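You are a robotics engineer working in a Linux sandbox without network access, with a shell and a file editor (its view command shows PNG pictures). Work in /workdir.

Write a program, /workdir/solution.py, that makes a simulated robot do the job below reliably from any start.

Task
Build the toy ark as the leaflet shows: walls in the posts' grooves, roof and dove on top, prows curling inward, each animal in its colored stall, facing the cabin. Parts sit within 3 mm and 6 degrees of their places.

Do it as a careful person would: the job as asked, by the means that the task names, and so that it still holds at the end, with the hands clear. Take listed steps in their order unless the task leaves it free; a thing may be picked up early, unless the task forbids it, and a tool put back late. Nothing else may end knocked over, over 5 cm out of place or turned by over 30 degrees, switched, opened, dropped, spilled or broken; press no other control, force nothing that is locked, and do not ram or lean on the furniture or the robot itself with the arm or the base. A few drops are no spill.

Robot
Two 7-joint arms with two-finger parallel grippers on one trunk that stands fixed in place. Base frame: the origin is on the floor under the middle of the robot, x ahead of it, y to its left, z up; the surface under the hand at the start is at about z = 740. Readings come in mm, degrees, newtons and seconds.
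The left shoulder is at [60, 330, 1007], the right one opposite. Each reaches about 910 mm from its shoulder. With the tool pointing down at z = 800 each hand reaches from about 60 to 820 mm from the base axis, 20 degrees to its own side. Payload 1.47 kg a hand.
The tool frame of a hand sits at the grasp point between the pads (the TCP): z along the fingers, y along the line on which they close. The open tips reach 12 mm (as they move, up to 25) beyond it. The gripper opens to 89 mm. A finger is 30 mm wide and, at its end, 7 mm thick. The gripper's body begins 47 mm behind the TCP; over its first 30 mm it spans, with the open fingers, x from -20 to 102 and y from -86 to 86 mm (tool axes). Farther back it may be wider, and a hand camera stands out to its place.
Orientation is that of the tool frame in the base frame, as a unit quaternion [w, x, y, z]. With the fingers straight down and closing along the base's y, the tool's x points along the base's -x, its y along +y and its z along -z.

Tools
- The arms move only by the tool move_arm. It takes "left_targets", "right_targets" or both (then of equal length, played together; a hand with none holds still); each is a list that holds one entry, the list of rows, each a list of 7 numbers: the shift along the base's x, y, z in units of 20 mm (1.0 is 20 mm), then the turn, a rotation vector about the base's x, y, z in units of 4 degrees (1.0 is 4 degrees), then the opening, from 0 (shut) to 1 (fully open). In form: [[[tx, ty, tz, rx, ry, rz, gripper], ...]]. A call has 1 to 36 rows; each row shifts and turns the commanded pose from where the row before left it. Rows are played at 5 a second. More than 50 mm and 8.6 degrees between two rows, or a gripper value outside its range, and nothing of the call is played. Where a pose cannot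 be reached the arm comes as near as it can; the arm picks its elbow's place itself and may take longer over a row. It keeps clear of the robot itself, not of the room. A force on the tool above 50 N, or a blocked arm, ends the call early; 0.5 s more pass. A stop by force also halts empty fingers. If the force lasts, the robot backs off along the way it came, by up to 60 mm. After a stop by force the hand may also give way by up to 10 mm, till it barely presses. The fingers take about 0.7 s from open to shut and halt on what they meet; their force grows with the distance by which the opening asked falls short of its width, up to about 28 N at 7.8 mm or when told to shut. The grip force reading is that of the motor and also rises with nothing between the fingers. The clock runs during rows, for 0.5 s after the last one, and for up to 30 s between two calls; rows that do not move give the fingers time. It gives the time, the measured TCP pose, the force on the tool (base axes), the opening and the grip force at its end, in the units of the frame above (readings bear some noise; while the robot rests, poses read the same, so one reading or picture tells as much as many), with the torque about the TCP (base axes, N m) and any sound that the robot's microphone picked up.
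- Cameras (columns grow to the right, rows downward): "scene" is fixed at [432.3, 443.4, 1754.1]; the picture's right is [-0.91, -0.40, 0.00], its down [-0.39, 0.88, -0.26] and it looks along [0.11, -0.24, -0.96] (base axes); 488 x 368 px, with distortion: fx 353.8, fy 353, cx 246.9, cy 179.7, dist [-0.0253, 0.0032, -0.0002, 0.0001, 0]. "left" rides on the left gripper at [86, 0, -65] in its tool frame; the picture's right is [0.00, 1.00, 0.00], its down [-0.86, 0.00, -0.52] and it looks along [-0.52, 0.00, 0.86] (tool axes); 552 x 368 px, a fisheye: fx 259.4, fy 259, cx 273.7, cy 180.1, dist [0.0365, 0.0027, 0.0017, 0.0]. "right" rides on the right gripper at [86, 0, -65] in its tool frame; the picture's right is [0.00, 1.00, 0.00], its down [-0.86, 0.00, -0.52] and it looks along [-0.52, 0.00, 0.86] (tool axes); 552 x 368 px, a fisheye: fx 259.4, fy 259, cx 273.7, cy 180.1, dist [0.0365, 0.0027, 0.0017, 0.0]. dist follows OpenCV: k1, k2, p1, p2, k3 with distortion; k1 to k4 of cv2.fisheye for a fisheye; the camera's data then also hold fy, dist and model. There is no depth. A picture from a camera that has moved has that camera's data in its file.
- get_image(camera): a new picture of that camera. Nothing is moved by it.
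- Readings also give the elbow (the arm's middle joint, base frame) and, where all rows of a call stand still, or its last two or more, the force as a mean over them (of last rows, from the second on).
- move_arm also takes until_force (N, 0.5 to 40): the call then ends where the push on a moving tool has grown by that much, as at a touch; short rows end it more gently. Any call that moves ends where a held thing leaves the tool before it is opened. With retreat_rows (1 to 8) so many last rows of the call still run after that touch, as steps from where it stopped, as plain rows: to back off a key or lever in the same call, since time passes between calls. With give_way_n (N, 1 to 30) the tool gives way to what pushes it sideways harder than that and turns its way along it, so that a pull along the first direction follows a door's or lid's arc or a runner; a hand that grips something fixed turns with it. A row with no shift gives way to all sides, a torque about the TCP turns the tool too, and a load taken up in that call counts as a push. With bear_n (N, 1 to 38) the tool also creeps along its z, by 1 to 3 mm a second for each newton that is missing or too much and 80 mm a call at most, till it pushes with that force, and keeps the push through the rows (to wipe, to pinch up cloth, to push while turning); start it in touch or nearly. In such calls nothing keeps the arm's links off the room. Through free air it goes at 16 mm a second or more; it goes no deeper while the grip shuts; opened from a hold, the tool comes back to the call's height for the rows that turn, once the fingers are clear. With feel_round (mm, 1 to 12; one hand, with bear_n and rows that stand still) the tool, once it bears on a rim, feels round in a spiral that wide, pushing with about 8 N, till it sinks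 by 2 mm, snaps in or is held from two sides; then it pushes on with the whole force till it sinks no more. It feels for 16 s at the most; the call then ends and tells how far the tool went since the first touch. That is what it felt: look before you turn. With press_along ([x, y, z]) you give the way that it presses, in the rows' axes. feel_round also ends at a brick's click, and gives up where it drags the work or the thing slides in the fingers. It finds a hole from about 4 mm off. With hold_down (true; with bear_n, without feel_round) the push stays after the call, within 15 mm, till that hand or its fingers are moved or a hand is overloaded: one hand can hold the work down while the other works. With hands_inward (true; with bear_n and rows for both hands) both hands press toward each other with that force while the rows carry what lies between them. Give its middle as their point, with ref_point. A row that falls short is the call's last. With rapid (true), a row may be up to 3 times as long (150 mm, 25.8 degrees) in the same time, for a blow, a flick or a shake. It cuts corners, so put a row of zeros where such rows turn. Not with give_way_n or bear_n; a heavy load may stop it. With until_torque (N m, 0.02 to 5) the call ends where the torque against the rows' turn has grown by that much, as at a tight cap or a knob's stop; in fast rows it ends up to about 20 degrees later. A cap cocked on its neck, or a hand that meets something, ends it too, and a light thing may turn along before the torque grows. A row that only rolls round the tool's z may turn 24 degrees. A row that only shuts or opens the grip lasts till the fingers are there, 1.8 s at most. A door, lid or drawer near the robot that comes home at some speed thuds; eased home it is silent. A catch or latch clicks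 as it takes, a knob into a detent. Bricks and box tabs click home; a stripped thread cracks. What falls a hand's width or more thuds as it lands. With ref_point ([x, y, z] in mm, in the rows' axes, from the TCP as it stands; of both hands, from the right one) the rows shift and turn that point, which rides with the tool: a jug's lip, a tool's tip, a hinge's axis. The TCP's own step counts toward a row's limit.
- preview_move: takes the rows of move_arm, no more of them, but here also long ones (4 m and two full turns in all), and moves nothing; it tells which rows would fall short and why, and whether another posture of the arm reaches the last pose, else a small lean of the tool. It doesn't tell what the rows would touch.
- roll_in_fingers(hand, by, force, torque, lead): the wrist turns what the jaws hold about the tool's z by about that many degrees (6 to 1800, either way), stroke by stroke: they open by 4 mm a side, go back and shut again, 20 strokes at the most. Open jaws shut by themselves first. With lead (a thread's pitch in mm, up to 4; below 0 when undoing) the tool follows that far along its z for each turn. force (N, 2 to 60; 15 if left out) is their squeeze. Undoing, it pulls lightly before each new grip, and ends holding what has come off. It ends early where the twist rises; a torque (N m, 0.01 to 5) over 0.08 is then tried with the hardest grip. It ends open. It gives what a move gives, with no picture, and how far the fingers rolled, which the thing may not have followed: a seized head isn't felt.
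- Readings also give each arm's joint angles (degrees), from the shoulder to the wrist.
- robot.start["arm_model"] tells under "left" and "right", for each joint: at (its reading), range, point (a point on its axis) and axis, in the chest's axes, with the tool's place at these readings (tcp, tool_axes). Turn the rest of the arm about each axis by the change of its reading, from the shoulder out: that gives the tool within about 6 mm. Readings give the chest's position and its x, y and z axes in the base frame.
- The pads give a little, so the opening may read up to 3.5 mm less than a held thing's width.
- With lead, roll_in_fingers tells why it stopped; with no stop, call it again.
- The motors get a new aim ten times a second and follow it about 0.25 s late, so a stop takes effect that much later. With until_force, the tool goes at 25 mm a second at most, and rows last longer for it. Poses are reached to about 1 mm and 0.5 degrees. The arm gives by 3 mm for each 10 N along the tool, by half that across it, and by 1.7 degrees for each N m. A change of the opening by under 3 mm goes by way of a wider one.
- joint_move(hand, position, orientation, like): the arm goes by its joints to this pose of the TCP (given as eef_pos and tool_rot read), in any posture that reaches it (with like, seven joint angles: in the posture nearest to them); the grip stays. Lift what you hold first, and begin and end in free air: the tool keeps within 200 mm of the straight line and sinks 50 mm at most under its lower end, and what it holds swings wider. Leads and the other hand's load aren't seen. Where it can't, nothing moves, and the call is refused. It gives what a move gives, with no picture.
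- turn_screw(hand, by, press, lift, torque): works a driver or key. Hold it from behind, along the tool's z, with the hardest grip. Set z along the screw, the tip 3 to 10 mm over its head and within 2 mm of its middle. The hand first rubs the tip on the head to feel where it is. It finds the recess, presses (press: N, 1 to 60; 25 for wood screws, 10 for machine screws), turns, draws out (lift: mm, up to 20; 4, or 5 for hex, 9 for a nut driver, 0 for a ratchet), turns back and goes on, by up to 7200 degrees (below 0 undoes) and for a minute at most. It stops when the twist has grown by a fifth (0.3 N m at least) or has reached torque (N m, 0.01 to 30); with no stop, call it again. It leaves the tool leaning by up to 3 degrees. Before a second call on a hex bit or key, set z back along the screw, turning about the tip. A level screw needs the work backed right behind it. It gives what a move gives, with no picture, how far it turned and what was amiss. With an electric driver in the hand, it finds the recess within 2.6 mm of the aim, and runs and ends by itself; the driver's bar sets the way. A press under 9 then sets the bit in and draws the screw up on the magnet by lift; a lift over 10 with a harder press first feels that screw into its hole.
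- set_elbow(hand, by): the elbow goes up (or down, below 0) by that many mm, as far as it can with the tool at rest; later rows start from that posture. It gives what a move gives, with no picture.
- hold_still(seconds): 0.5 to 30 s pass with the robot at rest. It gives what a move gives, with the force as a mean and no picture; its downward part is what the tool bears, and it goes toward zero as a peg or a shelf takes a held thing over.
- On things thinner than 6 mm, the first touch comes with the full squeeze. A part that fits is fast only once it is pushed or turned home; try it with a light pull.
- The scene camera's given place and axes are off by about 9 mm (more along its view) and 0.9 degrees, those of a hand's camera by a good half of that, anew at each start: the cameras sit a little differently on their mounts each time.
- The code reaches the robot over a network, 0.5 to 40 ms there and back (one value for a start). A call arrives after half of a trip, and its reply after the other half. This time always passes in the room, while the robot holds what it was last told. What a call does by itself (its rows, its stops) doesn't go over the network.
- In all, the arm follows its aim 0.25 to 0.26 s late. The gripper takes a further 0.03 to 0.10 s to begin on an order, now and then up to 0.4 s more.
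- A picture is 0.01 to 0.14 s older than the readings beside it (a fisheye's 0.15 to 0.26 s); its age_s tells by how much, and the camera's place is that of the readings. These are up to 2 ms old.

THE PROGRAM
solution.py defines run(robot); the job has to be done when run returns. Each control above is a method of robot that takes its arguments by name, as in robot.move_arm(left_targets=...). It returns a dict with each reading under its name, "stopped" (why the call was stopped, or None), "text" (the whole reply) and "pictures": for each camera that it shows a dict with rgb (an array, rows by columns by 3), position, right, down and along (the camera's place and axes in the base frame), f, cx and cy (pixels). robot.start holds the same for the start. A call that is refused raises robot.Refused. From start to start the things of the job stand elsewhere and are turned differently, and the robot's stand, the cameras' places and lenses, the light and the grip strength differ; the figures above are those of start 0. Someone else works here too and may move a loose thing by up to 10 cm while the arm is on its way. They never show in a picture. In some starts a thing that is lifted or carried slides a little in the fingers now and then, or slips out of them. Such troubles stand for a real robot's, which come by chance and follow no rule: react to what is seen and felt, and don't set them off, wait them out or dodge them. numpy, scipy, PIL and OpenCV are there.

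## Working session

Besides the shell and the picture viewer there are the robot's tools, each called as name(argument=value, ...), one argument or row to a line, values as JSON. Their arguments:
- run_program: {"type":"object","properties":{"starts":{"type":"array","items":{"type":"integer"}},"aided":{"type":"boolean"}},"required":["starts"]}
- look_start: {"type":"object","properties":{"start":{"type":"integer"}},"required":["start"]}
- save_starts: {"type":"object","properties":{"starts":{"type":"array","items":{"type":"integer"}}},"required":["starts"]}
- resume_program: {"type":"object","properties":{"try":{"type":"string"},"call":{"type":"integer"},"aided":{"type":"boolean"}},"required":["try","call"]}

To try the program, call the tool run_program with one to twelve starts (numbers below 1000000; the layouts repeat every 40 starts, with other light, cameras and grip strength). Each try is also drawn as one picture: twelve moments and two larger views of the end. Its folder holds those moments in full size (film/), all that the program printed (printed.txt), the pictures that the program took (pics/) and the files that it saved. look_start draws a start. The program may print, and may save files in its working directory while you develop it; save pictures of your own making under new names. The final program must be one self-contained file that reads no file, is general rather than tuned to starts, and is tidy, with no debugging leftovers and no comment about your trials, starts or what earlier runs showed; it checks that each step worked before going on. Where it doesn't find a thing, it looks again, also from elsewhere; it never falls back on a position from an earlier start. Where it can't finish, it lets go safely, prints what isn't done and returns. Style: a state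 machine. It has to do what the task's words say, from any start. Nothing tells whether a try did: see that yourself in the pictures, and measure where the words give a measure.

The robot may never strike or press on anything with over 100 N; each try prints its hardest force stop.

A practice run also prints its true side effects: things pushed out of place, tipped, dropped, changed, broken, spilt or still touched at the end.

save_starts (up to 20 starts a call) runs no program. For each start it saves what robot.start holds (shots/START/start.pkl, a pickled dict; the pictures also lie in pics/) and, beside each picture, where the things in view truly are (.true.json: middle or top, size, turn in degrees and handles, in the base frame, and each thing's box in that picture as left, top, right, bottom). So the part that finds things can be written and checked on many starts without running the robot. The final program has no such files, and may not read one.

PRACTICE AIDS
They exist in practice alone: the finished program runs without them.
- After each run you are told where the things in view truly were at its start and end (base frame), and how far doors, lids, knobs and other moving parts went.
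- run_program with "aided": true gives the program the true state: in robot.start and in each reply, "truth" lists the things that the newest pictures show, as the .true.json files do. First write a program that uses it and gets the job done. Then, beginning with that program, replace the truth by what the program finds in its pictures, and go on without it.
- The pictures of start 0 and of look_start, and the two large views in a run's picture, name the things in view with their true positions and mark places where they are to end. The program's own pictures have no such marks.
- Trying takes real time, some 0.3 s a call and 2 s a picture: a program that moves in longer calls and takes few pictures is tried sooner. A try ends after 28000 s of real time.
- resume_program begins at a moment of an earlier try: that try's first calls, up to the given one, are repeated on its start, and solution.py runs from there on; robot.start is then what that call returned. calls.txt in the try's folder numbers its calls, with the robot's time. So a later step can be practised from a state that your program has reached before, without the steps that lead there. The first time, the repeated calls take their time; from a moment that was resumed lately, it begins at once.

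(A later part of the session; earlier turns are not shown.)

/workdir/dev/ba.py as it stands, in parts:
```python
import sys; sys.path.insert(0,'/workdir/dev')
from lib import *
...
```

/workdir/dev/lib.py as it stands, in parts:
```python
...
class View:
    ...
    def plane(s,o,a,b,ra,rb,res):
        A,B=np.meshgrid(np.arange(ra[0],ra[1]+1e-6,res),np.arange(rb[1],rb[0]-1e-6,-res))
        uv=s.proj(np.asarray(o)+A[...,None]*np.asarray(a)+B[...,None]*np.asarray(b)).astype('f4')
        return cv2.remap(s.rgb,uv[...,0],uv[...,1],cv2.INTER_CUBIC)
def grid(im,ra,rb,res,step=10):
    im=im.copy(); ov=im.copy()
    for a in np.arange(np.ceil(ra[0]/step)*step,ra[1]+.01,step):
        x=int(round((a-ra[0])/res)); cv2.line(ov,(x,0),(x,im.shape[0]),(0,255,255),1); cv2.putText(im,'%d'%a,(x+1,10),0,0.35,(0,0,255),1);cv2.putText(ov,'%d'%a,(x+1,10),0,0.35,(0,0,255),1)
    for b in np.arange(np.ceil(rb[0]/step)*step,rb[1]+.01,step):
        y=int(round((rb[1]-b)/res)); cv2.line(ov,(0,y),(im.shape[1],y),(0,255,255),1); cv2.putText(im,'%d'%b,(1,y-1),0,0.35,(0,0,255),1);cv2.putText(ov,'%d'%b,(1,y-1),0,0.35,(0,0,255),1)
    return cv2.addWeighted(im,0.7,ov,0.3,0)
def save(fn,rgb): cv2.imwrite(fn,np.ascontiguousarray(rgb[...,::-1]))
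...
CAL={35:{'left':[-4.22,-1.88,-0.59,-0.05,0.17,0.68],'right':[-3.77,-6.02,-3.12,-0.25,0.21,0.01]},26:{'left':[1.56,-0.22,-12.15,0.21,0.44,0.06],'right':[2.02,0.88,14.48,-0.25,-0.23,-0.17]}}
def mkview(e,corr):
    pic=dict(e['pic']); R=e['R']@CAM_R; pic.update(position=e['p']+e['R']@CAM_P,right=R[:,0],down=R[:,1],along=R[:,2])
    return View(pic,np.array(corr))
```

```bash
cd /workdir && cat > /tmp/t.py <<'E'
import sys; sys.path.insert(0,'/workdir/dev')
from lib import *
ims=[]
for r in ('009_start26','009_start35'):
  for s in('left','right'):
    for i,e in enumerate(pickle.load(open(f'/workdir/runs/{r}/{s}.pkl','rb'))):
        if 'hp' in e:
            im=np.ascontiguousarray(e['pic']['rgb'][20:320,150:400]); cv2.putText(im,f'{r[-2:]} {s[0]} {i} {e["tag"]}',(2,12),0,.45,(255,255,0),1); ims.append(im)
while len(ims)%8: ims.append(ims[0]*0)
save('/workdir/view/a.png',np.vstack([np.hstack(ims[i:i+8]) for i in range(0,len(ims),8)]))
E
python3 /tmp/t.py
```

```text
(no output)
```

View /workdir/view/a.png

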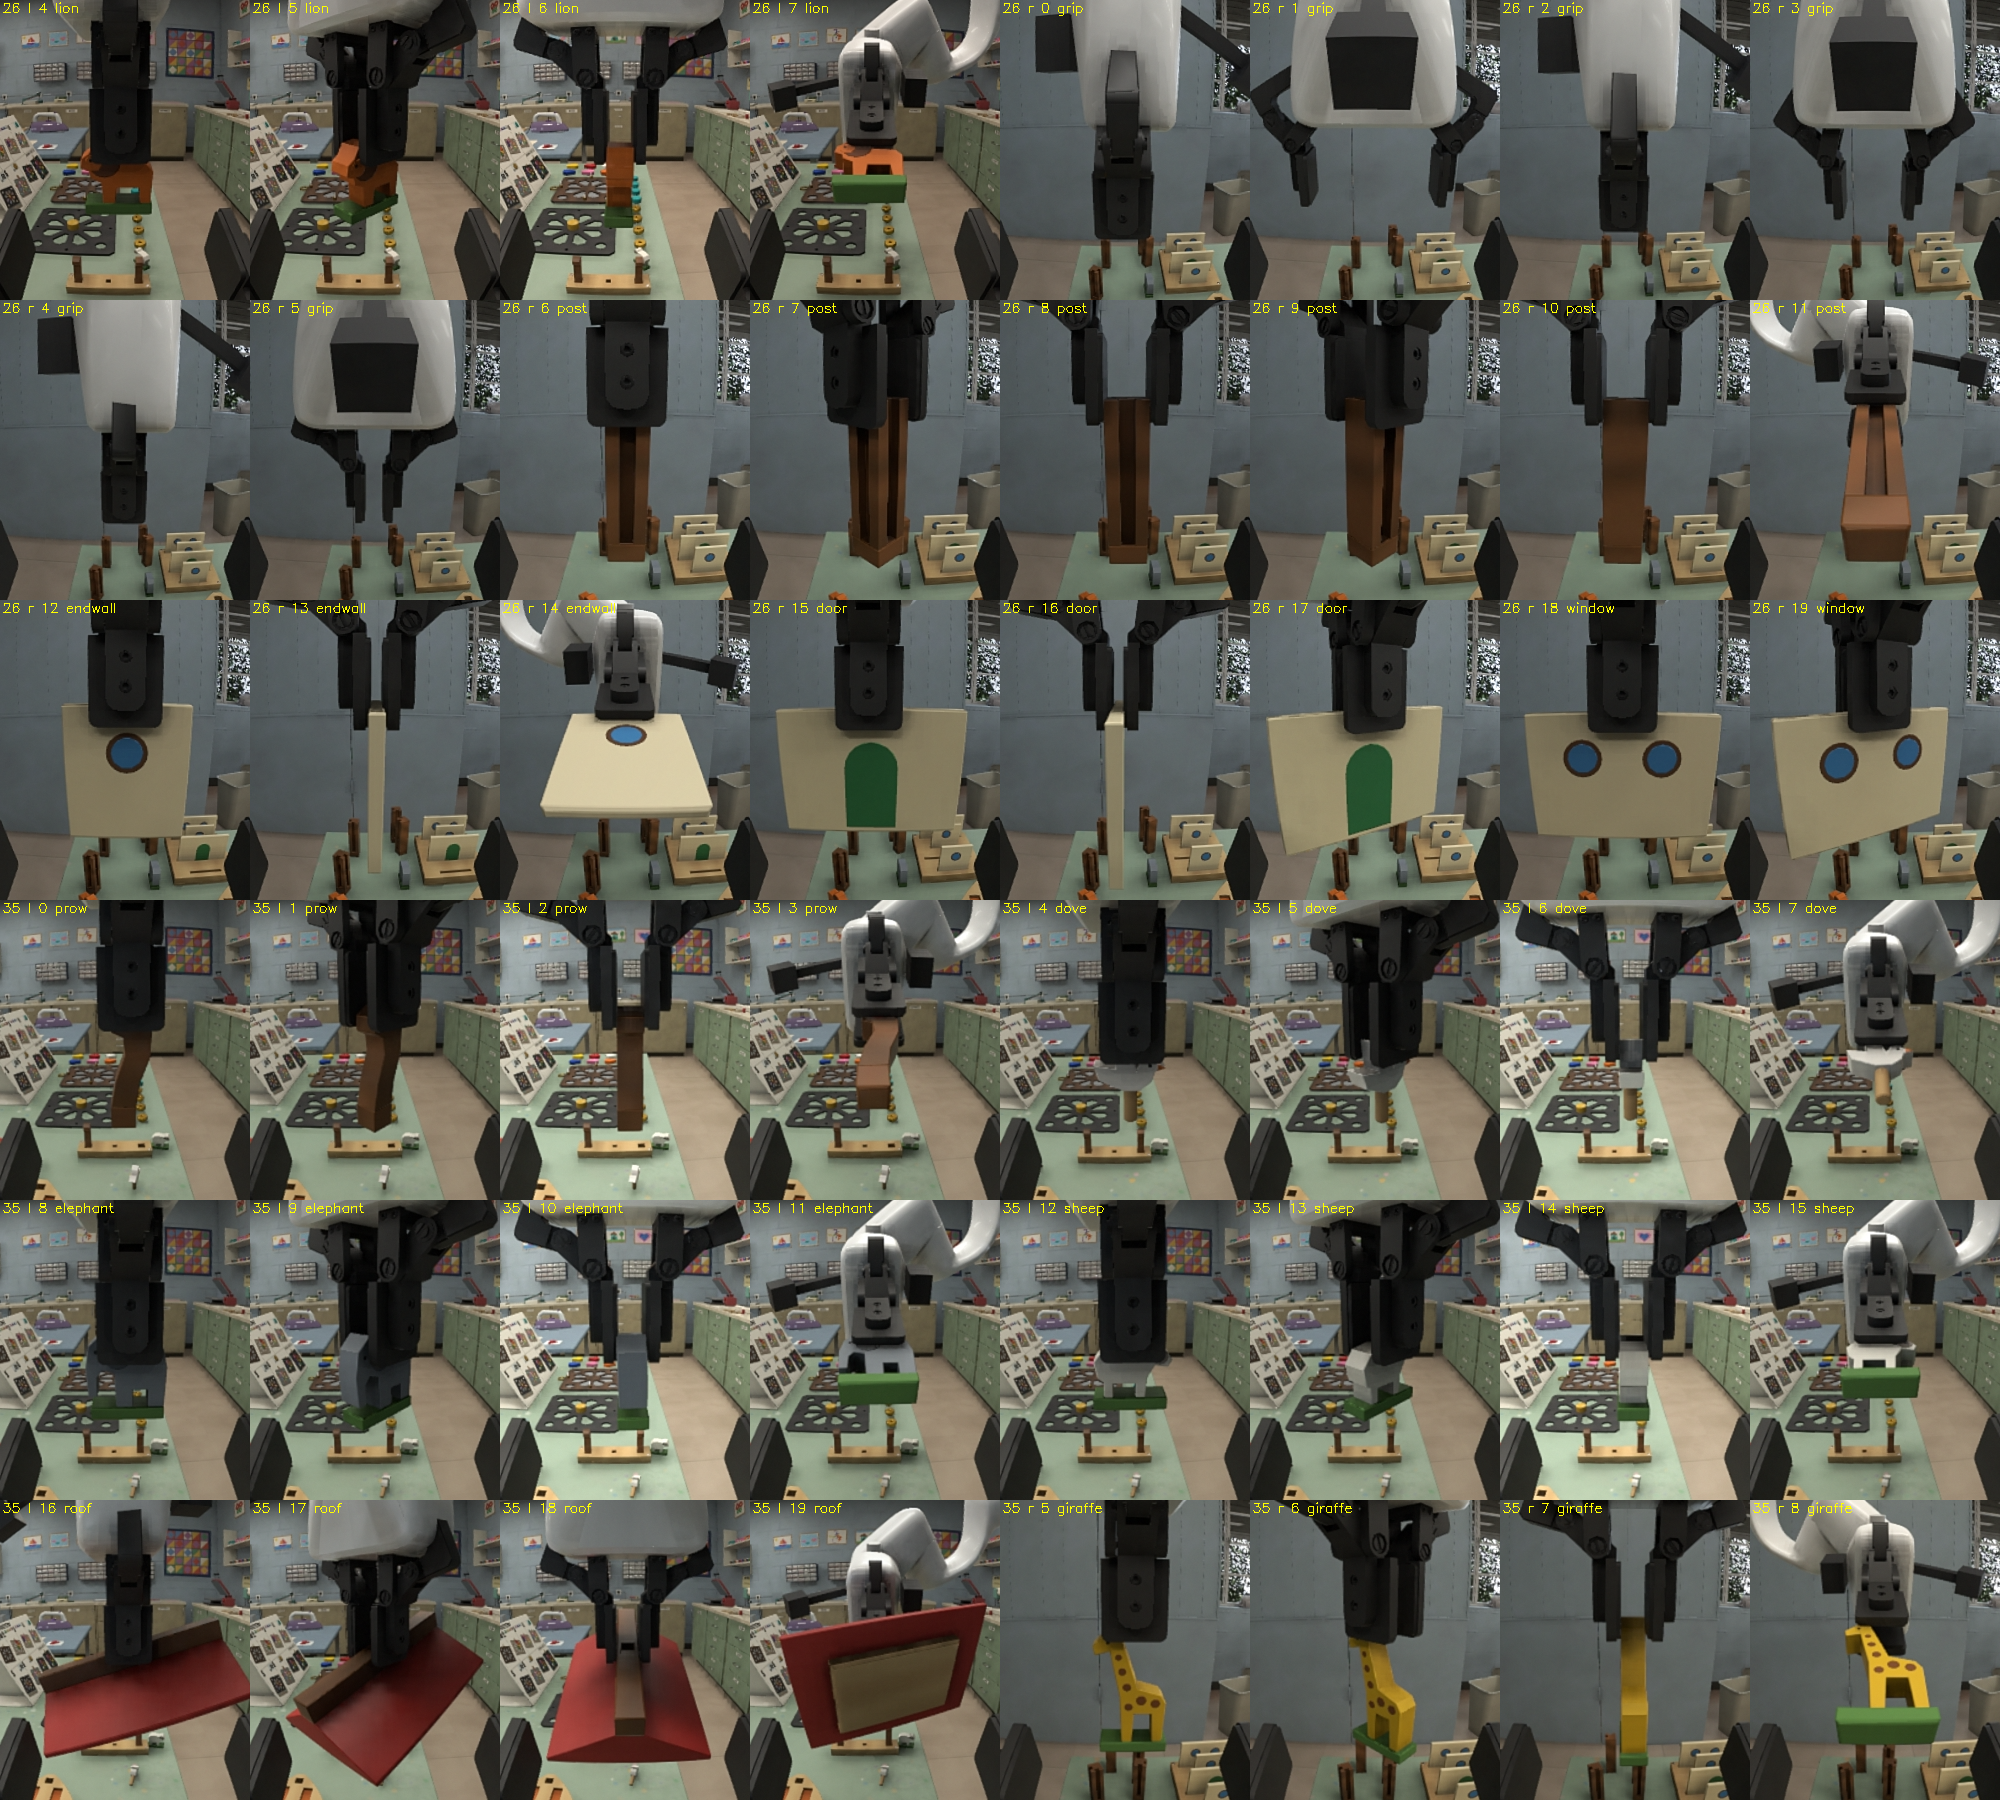

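```bash
cd /workdir && cat > dev/side.py <<'E'
import sys; sys.path.insert(0,'/workdir/dev')
from lib import *
def load(r,s): return pickle.load(open(f'/workdir/runs/009_start{r}/{s}.pkl','rb'))
def rect(r,s,i,axis,off,z0,ra,rb,res=0.15,gam=0.7,step=5):
    """plane in holder's tool frame; axis='x': plane x-z at y=+-off toward viewer. z measured up from z0 (mm below tcp)"""
    e=load(r,s)[i]; v=mkview(e,CAL[r][s]); R=e['hR']; p=e['hp']
    a,n=(R[:,0],R[:,1]) if axis=='x' else (R[:,1],R[:,0])
    n=n*np.sign(n@(v.pos-p))
    im=v.plane(p+n*off+R[:,2]*z0,a,-R[:,2],ra,rb,res)
    im=(255*(im/255.)**gam).astype('u1')
    return grid(im,ra,rb,res,step)
def hcat(ims):
    h=max(i.shape[0] for i in ims); return np.hstack([np.pad(i,((0,h-i.shape[0]),(0,4),(0,0))) for i in ims])
E
cat > /tmp/t.py <<'E'
import sys; sys.path.insert(0,'/workdir/dev')
from side import *
save('/workdir/view/a.png',hcat([rect(26,'right',6,'x',10,100,(-20,20),(-5,95),.1),rect(26,'right',8,'y',10,100,(-30,30),(-5,95),.1),rect(35,'left',0,'x',7,84,(-20,20),(-5,95),.1),rect(35,'right',5,'x',7,96,(-28,28),(-5,95),.1)]))
save('/workdir/view/b.png',hcat([rect(26,'right',1,'y',15,0,(-95,95),(-30,120),.2,step=10),rect(26,'right',3,'y',15,0,(-20,85),(-30,120),.2,step=10),rect(26,'right',5,'y',15,0,(-20,75),(-30,120),.2,step=10)]))
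save('/workdir/view/c.png',hcat([rect(26,'right',4,'x',0,0,(-70,130),(-30,170),.2,step=10),rect(26,'right',4,'x',14,0,(-30,30),(-30,170),.2,step=10),rect(26,'right',1,'y',0,0,(-20,95),(-30,170),.2,step=10)]))
E
python3 /tmp/t.py
```

```text
(no output)
```

View /workdir/view/a.png

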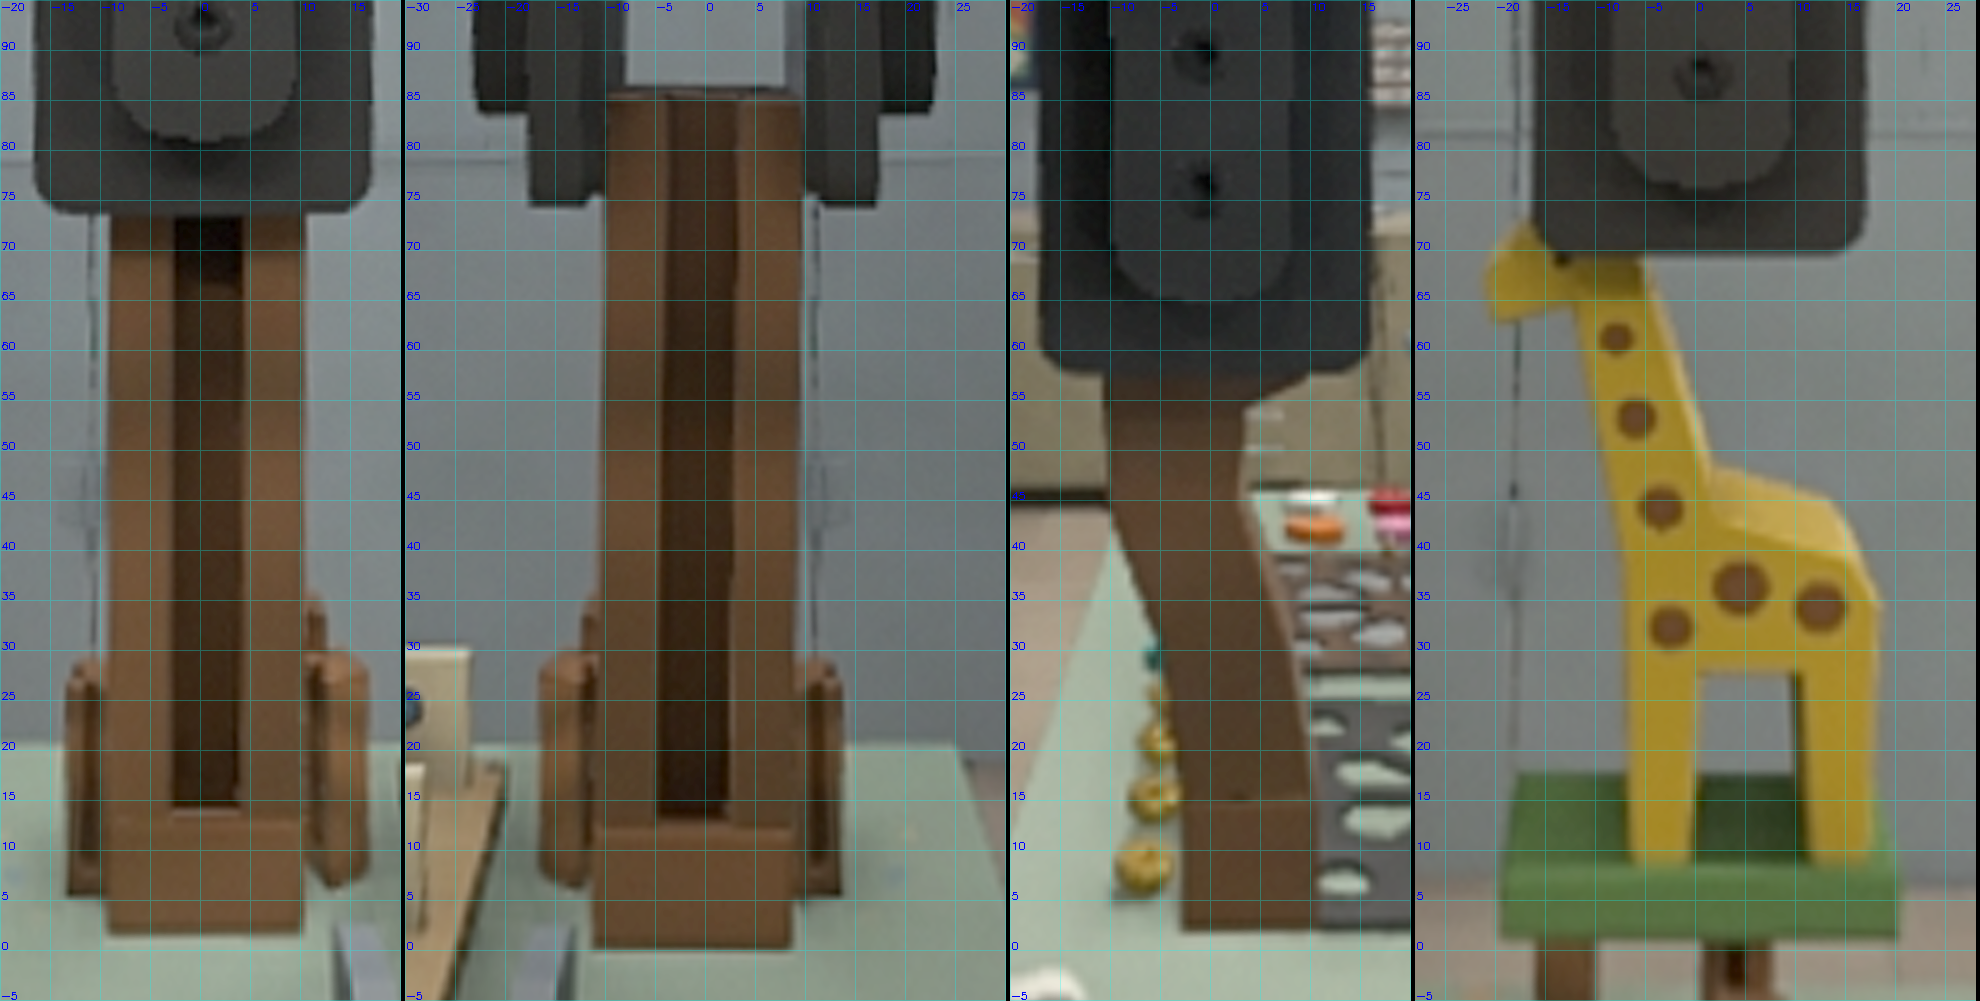

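View /workdir/view/b.png

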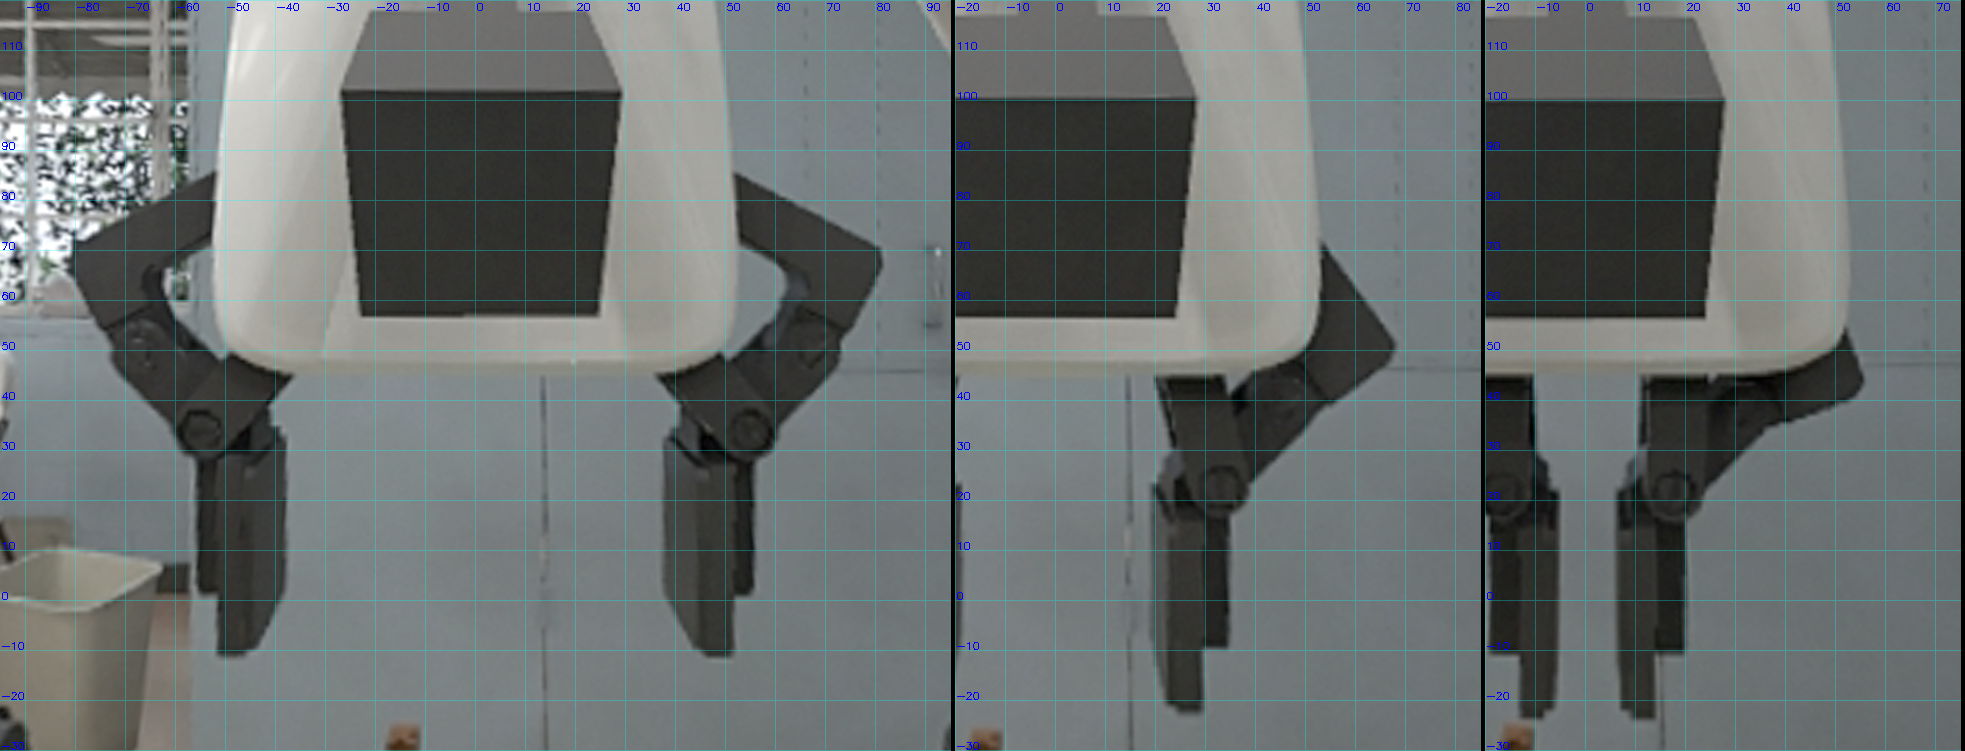

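View /workdir/view/c.png

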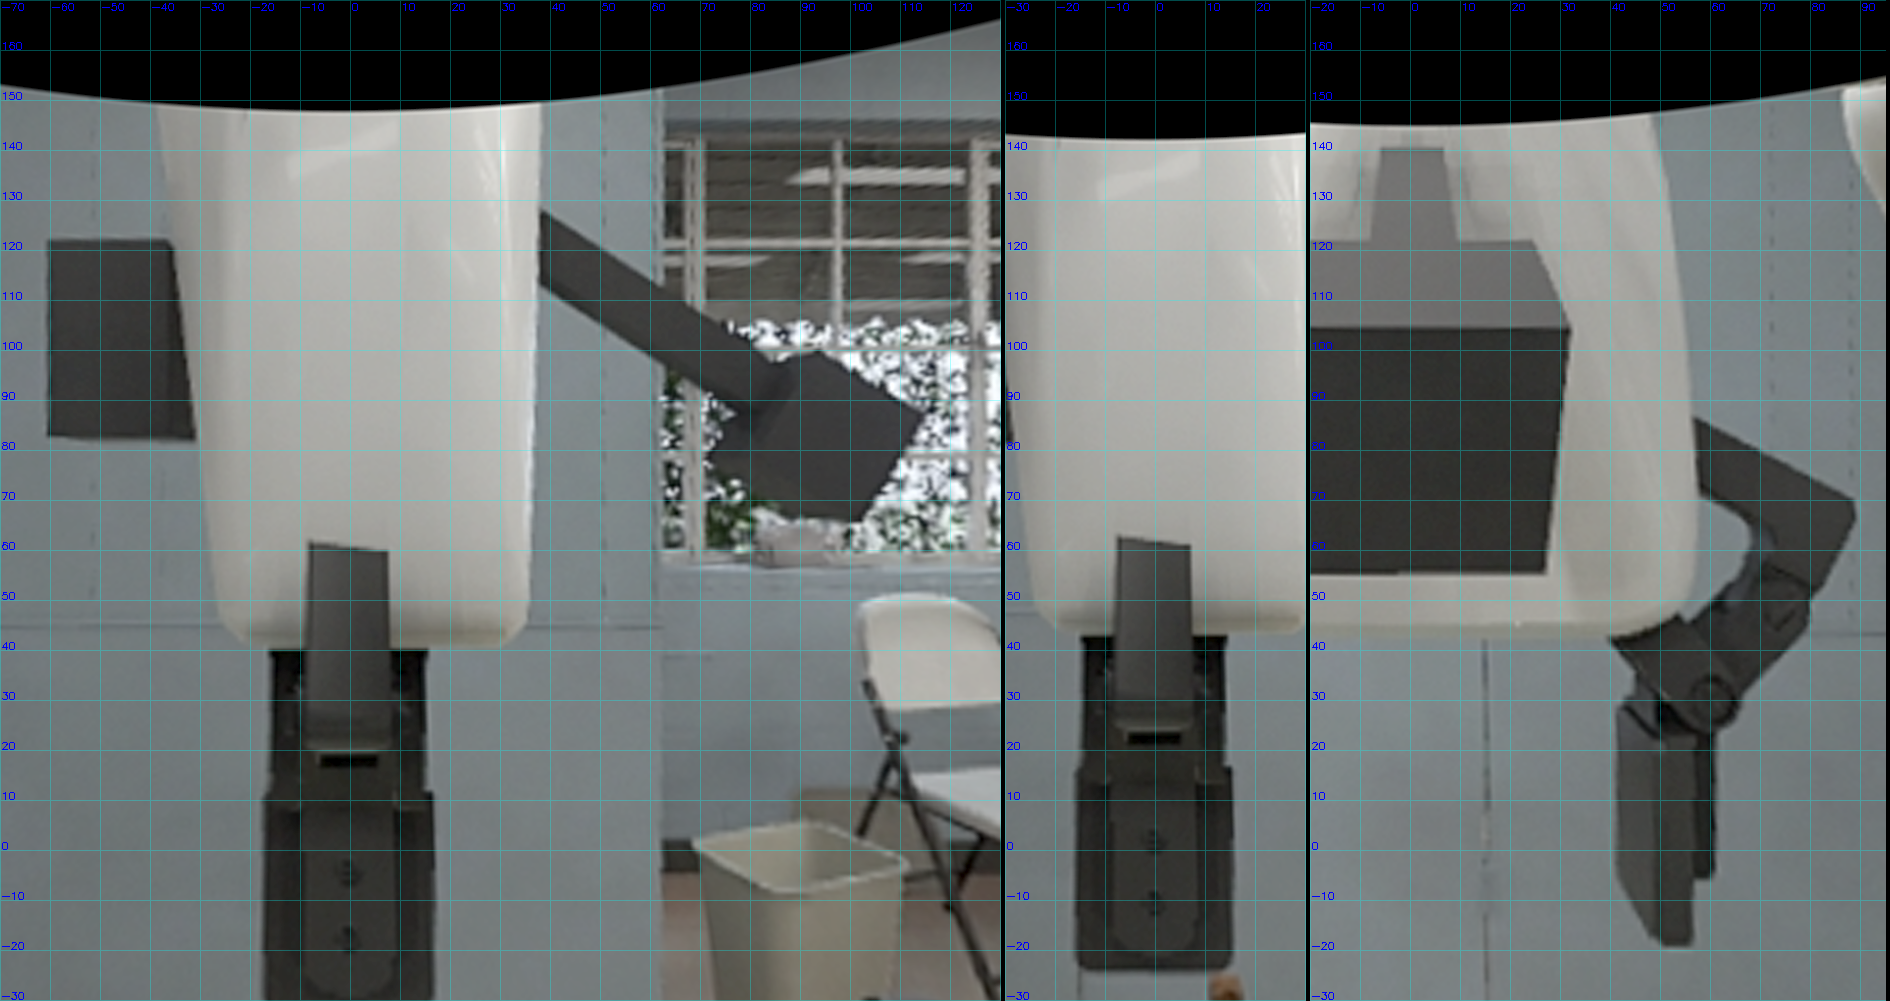

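```bash
cd /workdir; ls; ls dev tools runs; wc -l dev/*.py; cat dev/base.py dev/kin.py dev/cam.py
```

```text
dev
pics
runs
shots
solution.py
start0
tools
view
dev:
ba.py
base.py
cam.py
e1.py
e2.py
e3.py
e4.py
e5.py
e6.py
kin.py
lib.py
side.py

runs:
002_start1
004_start0
005_start0
005_start1
005_start2
006_start26
006_start35
007_start26
008_start26
009_start26
009_start35

tools:
layouts.py
mont.py
topdown.py
up.py
   59 dev/ba.py
   33 dev/base.py
   39 dev/cam.py
   11 dev/e1.py
   20 dev/e2.py
    9 dev/e3.py
   54 dev/e4.py
   14 dev/e5.py
   48 dev/e6.py
   54 dev/kin.py
  126 dev/lib.py
   13 dev/side.py
  480 total
import numpy as np, cv2, os, sys, time, pickle
from scipy.spatial.transform import Rotation as Rot
np.set_printoptions(precision=2, suppress=True, linewidth=160)
CAM_P=np.array([86.,0,-65]); 
CAM_R=np.array([[0,1,0],[-0.8558,0,-0.5174],[-0.5174,0,0.8558]]).T
def q2R(q): return Rot.from_quat([q[1],q[2],q[3],q[0]]).as_matrix()
def down(yaw):
    return Rot.from_euler('z',yaw,degrees=True).as_matrix()@np.diag([-1.,1,-1])
class Arm:
    def __init__(s,robot,side):
        s.r=robot; s.side=side; s.g=1.0; s.take(robot.start); s.cp=s.p.copy(); s.cR=s.R.copy()
    def take(s,o):
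        s.o=o; s.p=np.array(o[s.side+'_eef_pos'],float); s.R=q2R(o[s.side+'_tool_rot'])
    def rows(s,p,R,g=None,step=40,rstep=8):
        g=s.g if g is None else g
        d=np.array(p,float)-s.cp; w=Rot.from_matrix(R@s.cR.T).as_rotvec(degrees=True)
        n=int(max(1,np.ceil(np.linalg.norm(d)/step),np.ceil(np.linalg.norm(w)/rstep)))
        return [[*map(float,d/n/20),*map(float,w/n/4),float(g)] for _ in range(n)]
    def go(s,p,R,g=None,step=40,rstep=8,**kw):
        rows=s.rows(p,R,g,step,rstep)
        if g is not None: s.g=g
        for i in range(0,len(rows),36):
            o=s.r.move_arm(**{s.side+'_targets':[rows[i:i+36]]},**kw)
        s.cp=np.array(p,float); s.cR=R; s.take(o)
        print(s.side,'go',np.array(p),'err',s.p-s.cp,Rot.from_matrix(s.R@R.T).as_rotvec(degrees=True),o['stopped'],'t',o['clock'],o[s.side+'_joint angles'])
        return o
    def cam_to(s,c,target,up):
        z=np.array(target,float)-c; z/=np.linalg.norm(z)
        x=np.cross(z,up); x/=np.linalg.norm(x); y=np.cross(z,x)
        R=np.column_stack([x,y,z])@CAM_R.T
        return s.go(np.array(c,float)-R@CAM_P,R)
    def pic(s):
        return s.r.get_image(camera=s.side)
def rotm(a,t):
    K=np.array([[0,-a[2],a[1]],[a[2],0,-a[0]],[-a[1],a[0],0]])
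    return np.eye(3)+np.sin(t)*K+(1-np.cos(t))*K@K
class Kin:
    def __init__(s,start,side):
        m=start['arm_model'][side]; c=np.array(start['chest position'])
        s.q0=np.array(m['at']); s.P=np.array(m['point'])+c; s.A=np.array(m['axis']); s.A/=np.linalg.norm(s.A,axis=1)[:,None]
        s.tcp=np.array(m['tcp'])+c; s.R0=np.array(m['tool_axes']).T; s.lim=np.array(m['range'])
    def fk(s,q):
        R=np.eye(3); t=np.zeros(3); P=[];A=[]
        for i in range(7):
            P.append(R@s.P[i]+t); A.append(R@s.A[i])
            r=rotm(s.A[i],np.radians(q[i]-s.q0[i])); t=t+R@(s.P[i]-r@s.P[i]); R=R@r
        return R@s.tcp+t,R@s.R0,np.array(P),np.array(A)
    def ik(s,p,R,q,w=np.ones(7),it=100):
        q=np.array(q,float)
        for _ in range(it):
            x,Rx,P,A=s.fk(q)
            e=np.r_[(p-x)/300,Rot.from_matrix(R@Rx.T).as_rotvec()]
            if np.linalg.norm(e)<1e-5: break
            J=np.vstack([np.cross(A,x-P).T/300,A.T])*w
            d=w*(J.T@np.linalg.solve(J@J.T+1e-4*np.eye(6),e)); d*=min(1,0.3/np.abs(d).max())
            q=np.clip(q+np.degrees(d),s.lim[:,0],s.lim[:,1])
        return q,np.linalg.norm(e)*300
def R2q(R):
    q=Rot.from_matrix(R).as_quat(); return [float(q[3]),float(q[0]),float(q[1]),float(q[2])]
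def tilted(yaw,az,tilt):
    a=np.radians(az); ax=np.array([np.sin(a),-np.cos(a),0])
    return rotm(ax,np.radians(tilt))@down(yaw)
class Arm2(Arm):
    def __init__(s,robot,side):
        super().__init__(robot,side); s.k=Kin(robot.start,side); s.sg=1 if side=='left' else -1; s.log=[]
    def solve(s,p,R):
        best=None
        az=np.degrees(np.arctan2(p[1]-330*s.sg,p[0]-60))
        for q7 in (-120,0,120):
            q,e=s.k.ik(np.array(p,float),R,[-s.sg*az,20,0,90,0,70,q7],w=np.array([1,1,0.2,1,1,1,1]))
            c=e*100+abs(q[6])/100+abs(q[4])/50
            if best is None or c<best[0]: best=(c,q,e)
        return best[1],best[2]
    def jump(s,p,R):
        q,e=s.solve(p,R)
        if e>0.5: print('no ik',p,e); return None
        try: o=s.r.joint_move(hand=s.side,position=list(map(float,p)),orientation=R2q(R),like=list(map(float,q)))
        except s.r.Refused as x: print('refused',x); return None
        s.take(o); s.cp=np.array(p,float); s.cR=R
        print(s.side,'jump',s.cp,'err',s.p-s.cp,o['stopped'],o['clock'],q,o[s.side+'_joint angles'])
        return o
    def snap(s,tag):
        o=s.r.hold_still(seconds=0.5); p0=s.p; s.take(o)
        pic=s.r.get_image(camera=s.side)['pictures'][s.side]
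        print('  snap',tag,'settle',s.p-p0,'cam in tool',s.R.T@(pic['position']-s.p),s.R.T@pic['along'])
        s.log.append(dict(tag=tag,p=s.p,R=s.R,pic=pic,w=o[s.side+'_gripper_width'],q=o[s.side+'_joint angles']))
        pickle.dump(s.log,open(s.side+'.pkl','wb'))
class View:
    def __init__(s,pic,corr=None):
        s.rgb=pic['rgb']; s.pic=pic
        s.R0=np.column_stack([pic['right'],pic['down'],pic['along']]); u,_,v=np.linalg.svd(s.R0); s.R0=u@v
        s.c0=np.array(pic['position'],float)
        s.f=np.array([pic['f'],pic['fy']]); s.c=np.array([pic['cx'],pic['cy']]); s.k=np.array(pic['dist']); s.fish=pic['model']=='fisheye'
        s.set(np.zeros(6) if corr is None else corr)
    def set(s,x):
        s.pos=s.c0+s.R0@x[:3]; s.R=s.R0@Rot.from_rotvec(x[3:6],degrees=True).as_matrix()
    def proj(s,P):
        q=(np.asarray(P)-s.pos)@s.R
        r=np.hypot(q[...,0],q[...,1])+1e-9
        if s.fish:
            t=np.arctan2(r,q[...,2]); t2=t*t; d=t*(1+t2*(s.k[0]+t2*(s.k[1]+t2*(s.k[2]+t2*s.k[3]))))
        else:
            t=r/q[...,2]; d=t*(1+t*t*(s.k[0]+t*t*s.k[1]))
        return q[...,:2]*(d/r)[...,None]*s.f+s.c
    def ray(s,uv):
        m=(np.asarray(uv,float)-s.c)/s.f; d=np.hypot(m[...,0],m[...,1])+1e-9; t=d.copy()
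        for _ in range(8):
            t2=t*t; t=d/(1+t2*(s.k[0]+t2*(s.k[1]+t2*(s.k[2]+t2*s.k[3]))))
        return np.concatenate([m*(np.sin(t)/d)[...,None],np.cos(t)[...,None]],-1)@s.R.T
    def plane(s,o,a,b,ra,rb,res):
        A,B=np.meshgrid(np.arange(ra[0],ra[1]+1e-6,res),np.arange(rb[1],rb[0]-1e-6,-res))
        uv=s.proj(np.asarray(o)+A[...,None]*np.asarray(a)+B[...,None]*np.asarray(b)).astype('f4')
        return cv2.remap(s.rgb,uv[...,0],uv[...,1],cv2.INTER_CUBIC)
def grid(im,ra,rb,res,step=10):
    im=im.copy(); ov=im.copy()
    for a in np.arange(np.ceil(ra[0]/step)*step,ra[1]+.01,step):
        x=int(round((a-ra[0])/res)); cv2.line(ov,(x,0),(x,im.shape[0]),(0,255,255),1); cv2.putText(im,'%d'%a,(x+1,10),0,0.35,(0,0,255),1);cv2.putText(ov,'%d'%a,(x+1,10),0,0.35,(0,0,255),1)
    for b in np.arange(np.ceil(rb[0]/step)*step,rb[1]+.01,step):
        y=int(round((rb[1]-b)/res)); cv2.line(ov,(0,y),(im.shape[1],y),(0,255,255),1); cv2.putText(im,'%d'%b,(1,y-1),0,0.35,(0,0,255),1);cv2.putText(ov,'%d'%b,(1,y-1),0,0.35,(0,0,255),1)
    return cv2.addWeighted(im,0.7,ov,0.3,0)
def save(fn,rgb): cv2.imwrite(fn,np.ascontiguousarray(rgb[...,::-1]))
def Rz(d): return rotm([0,0,1],np.radians(d))
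CAL={35:{'left':[-4.22,-1.88,-0.59,-0.05,0.17,0.68],'right':[-3.77,-6.02,-3.12,-0.25,0.21,0.01]},26:{'left':[1.56,-0.22,-12.15,0.21,0.44,0.06],'right':[2.02,0.88,14.48,-0.25,-0.23,-0.17]}}
def mkview(e,corr):
    pic=dict(e['pic']); R=e['R']@CAM_R; pic.update(position=e['p']+e['R']@CAM_P,right=R[:,0],down=R[:,1],along=R[:,2])
    return View(pic,np.array(corr))
```

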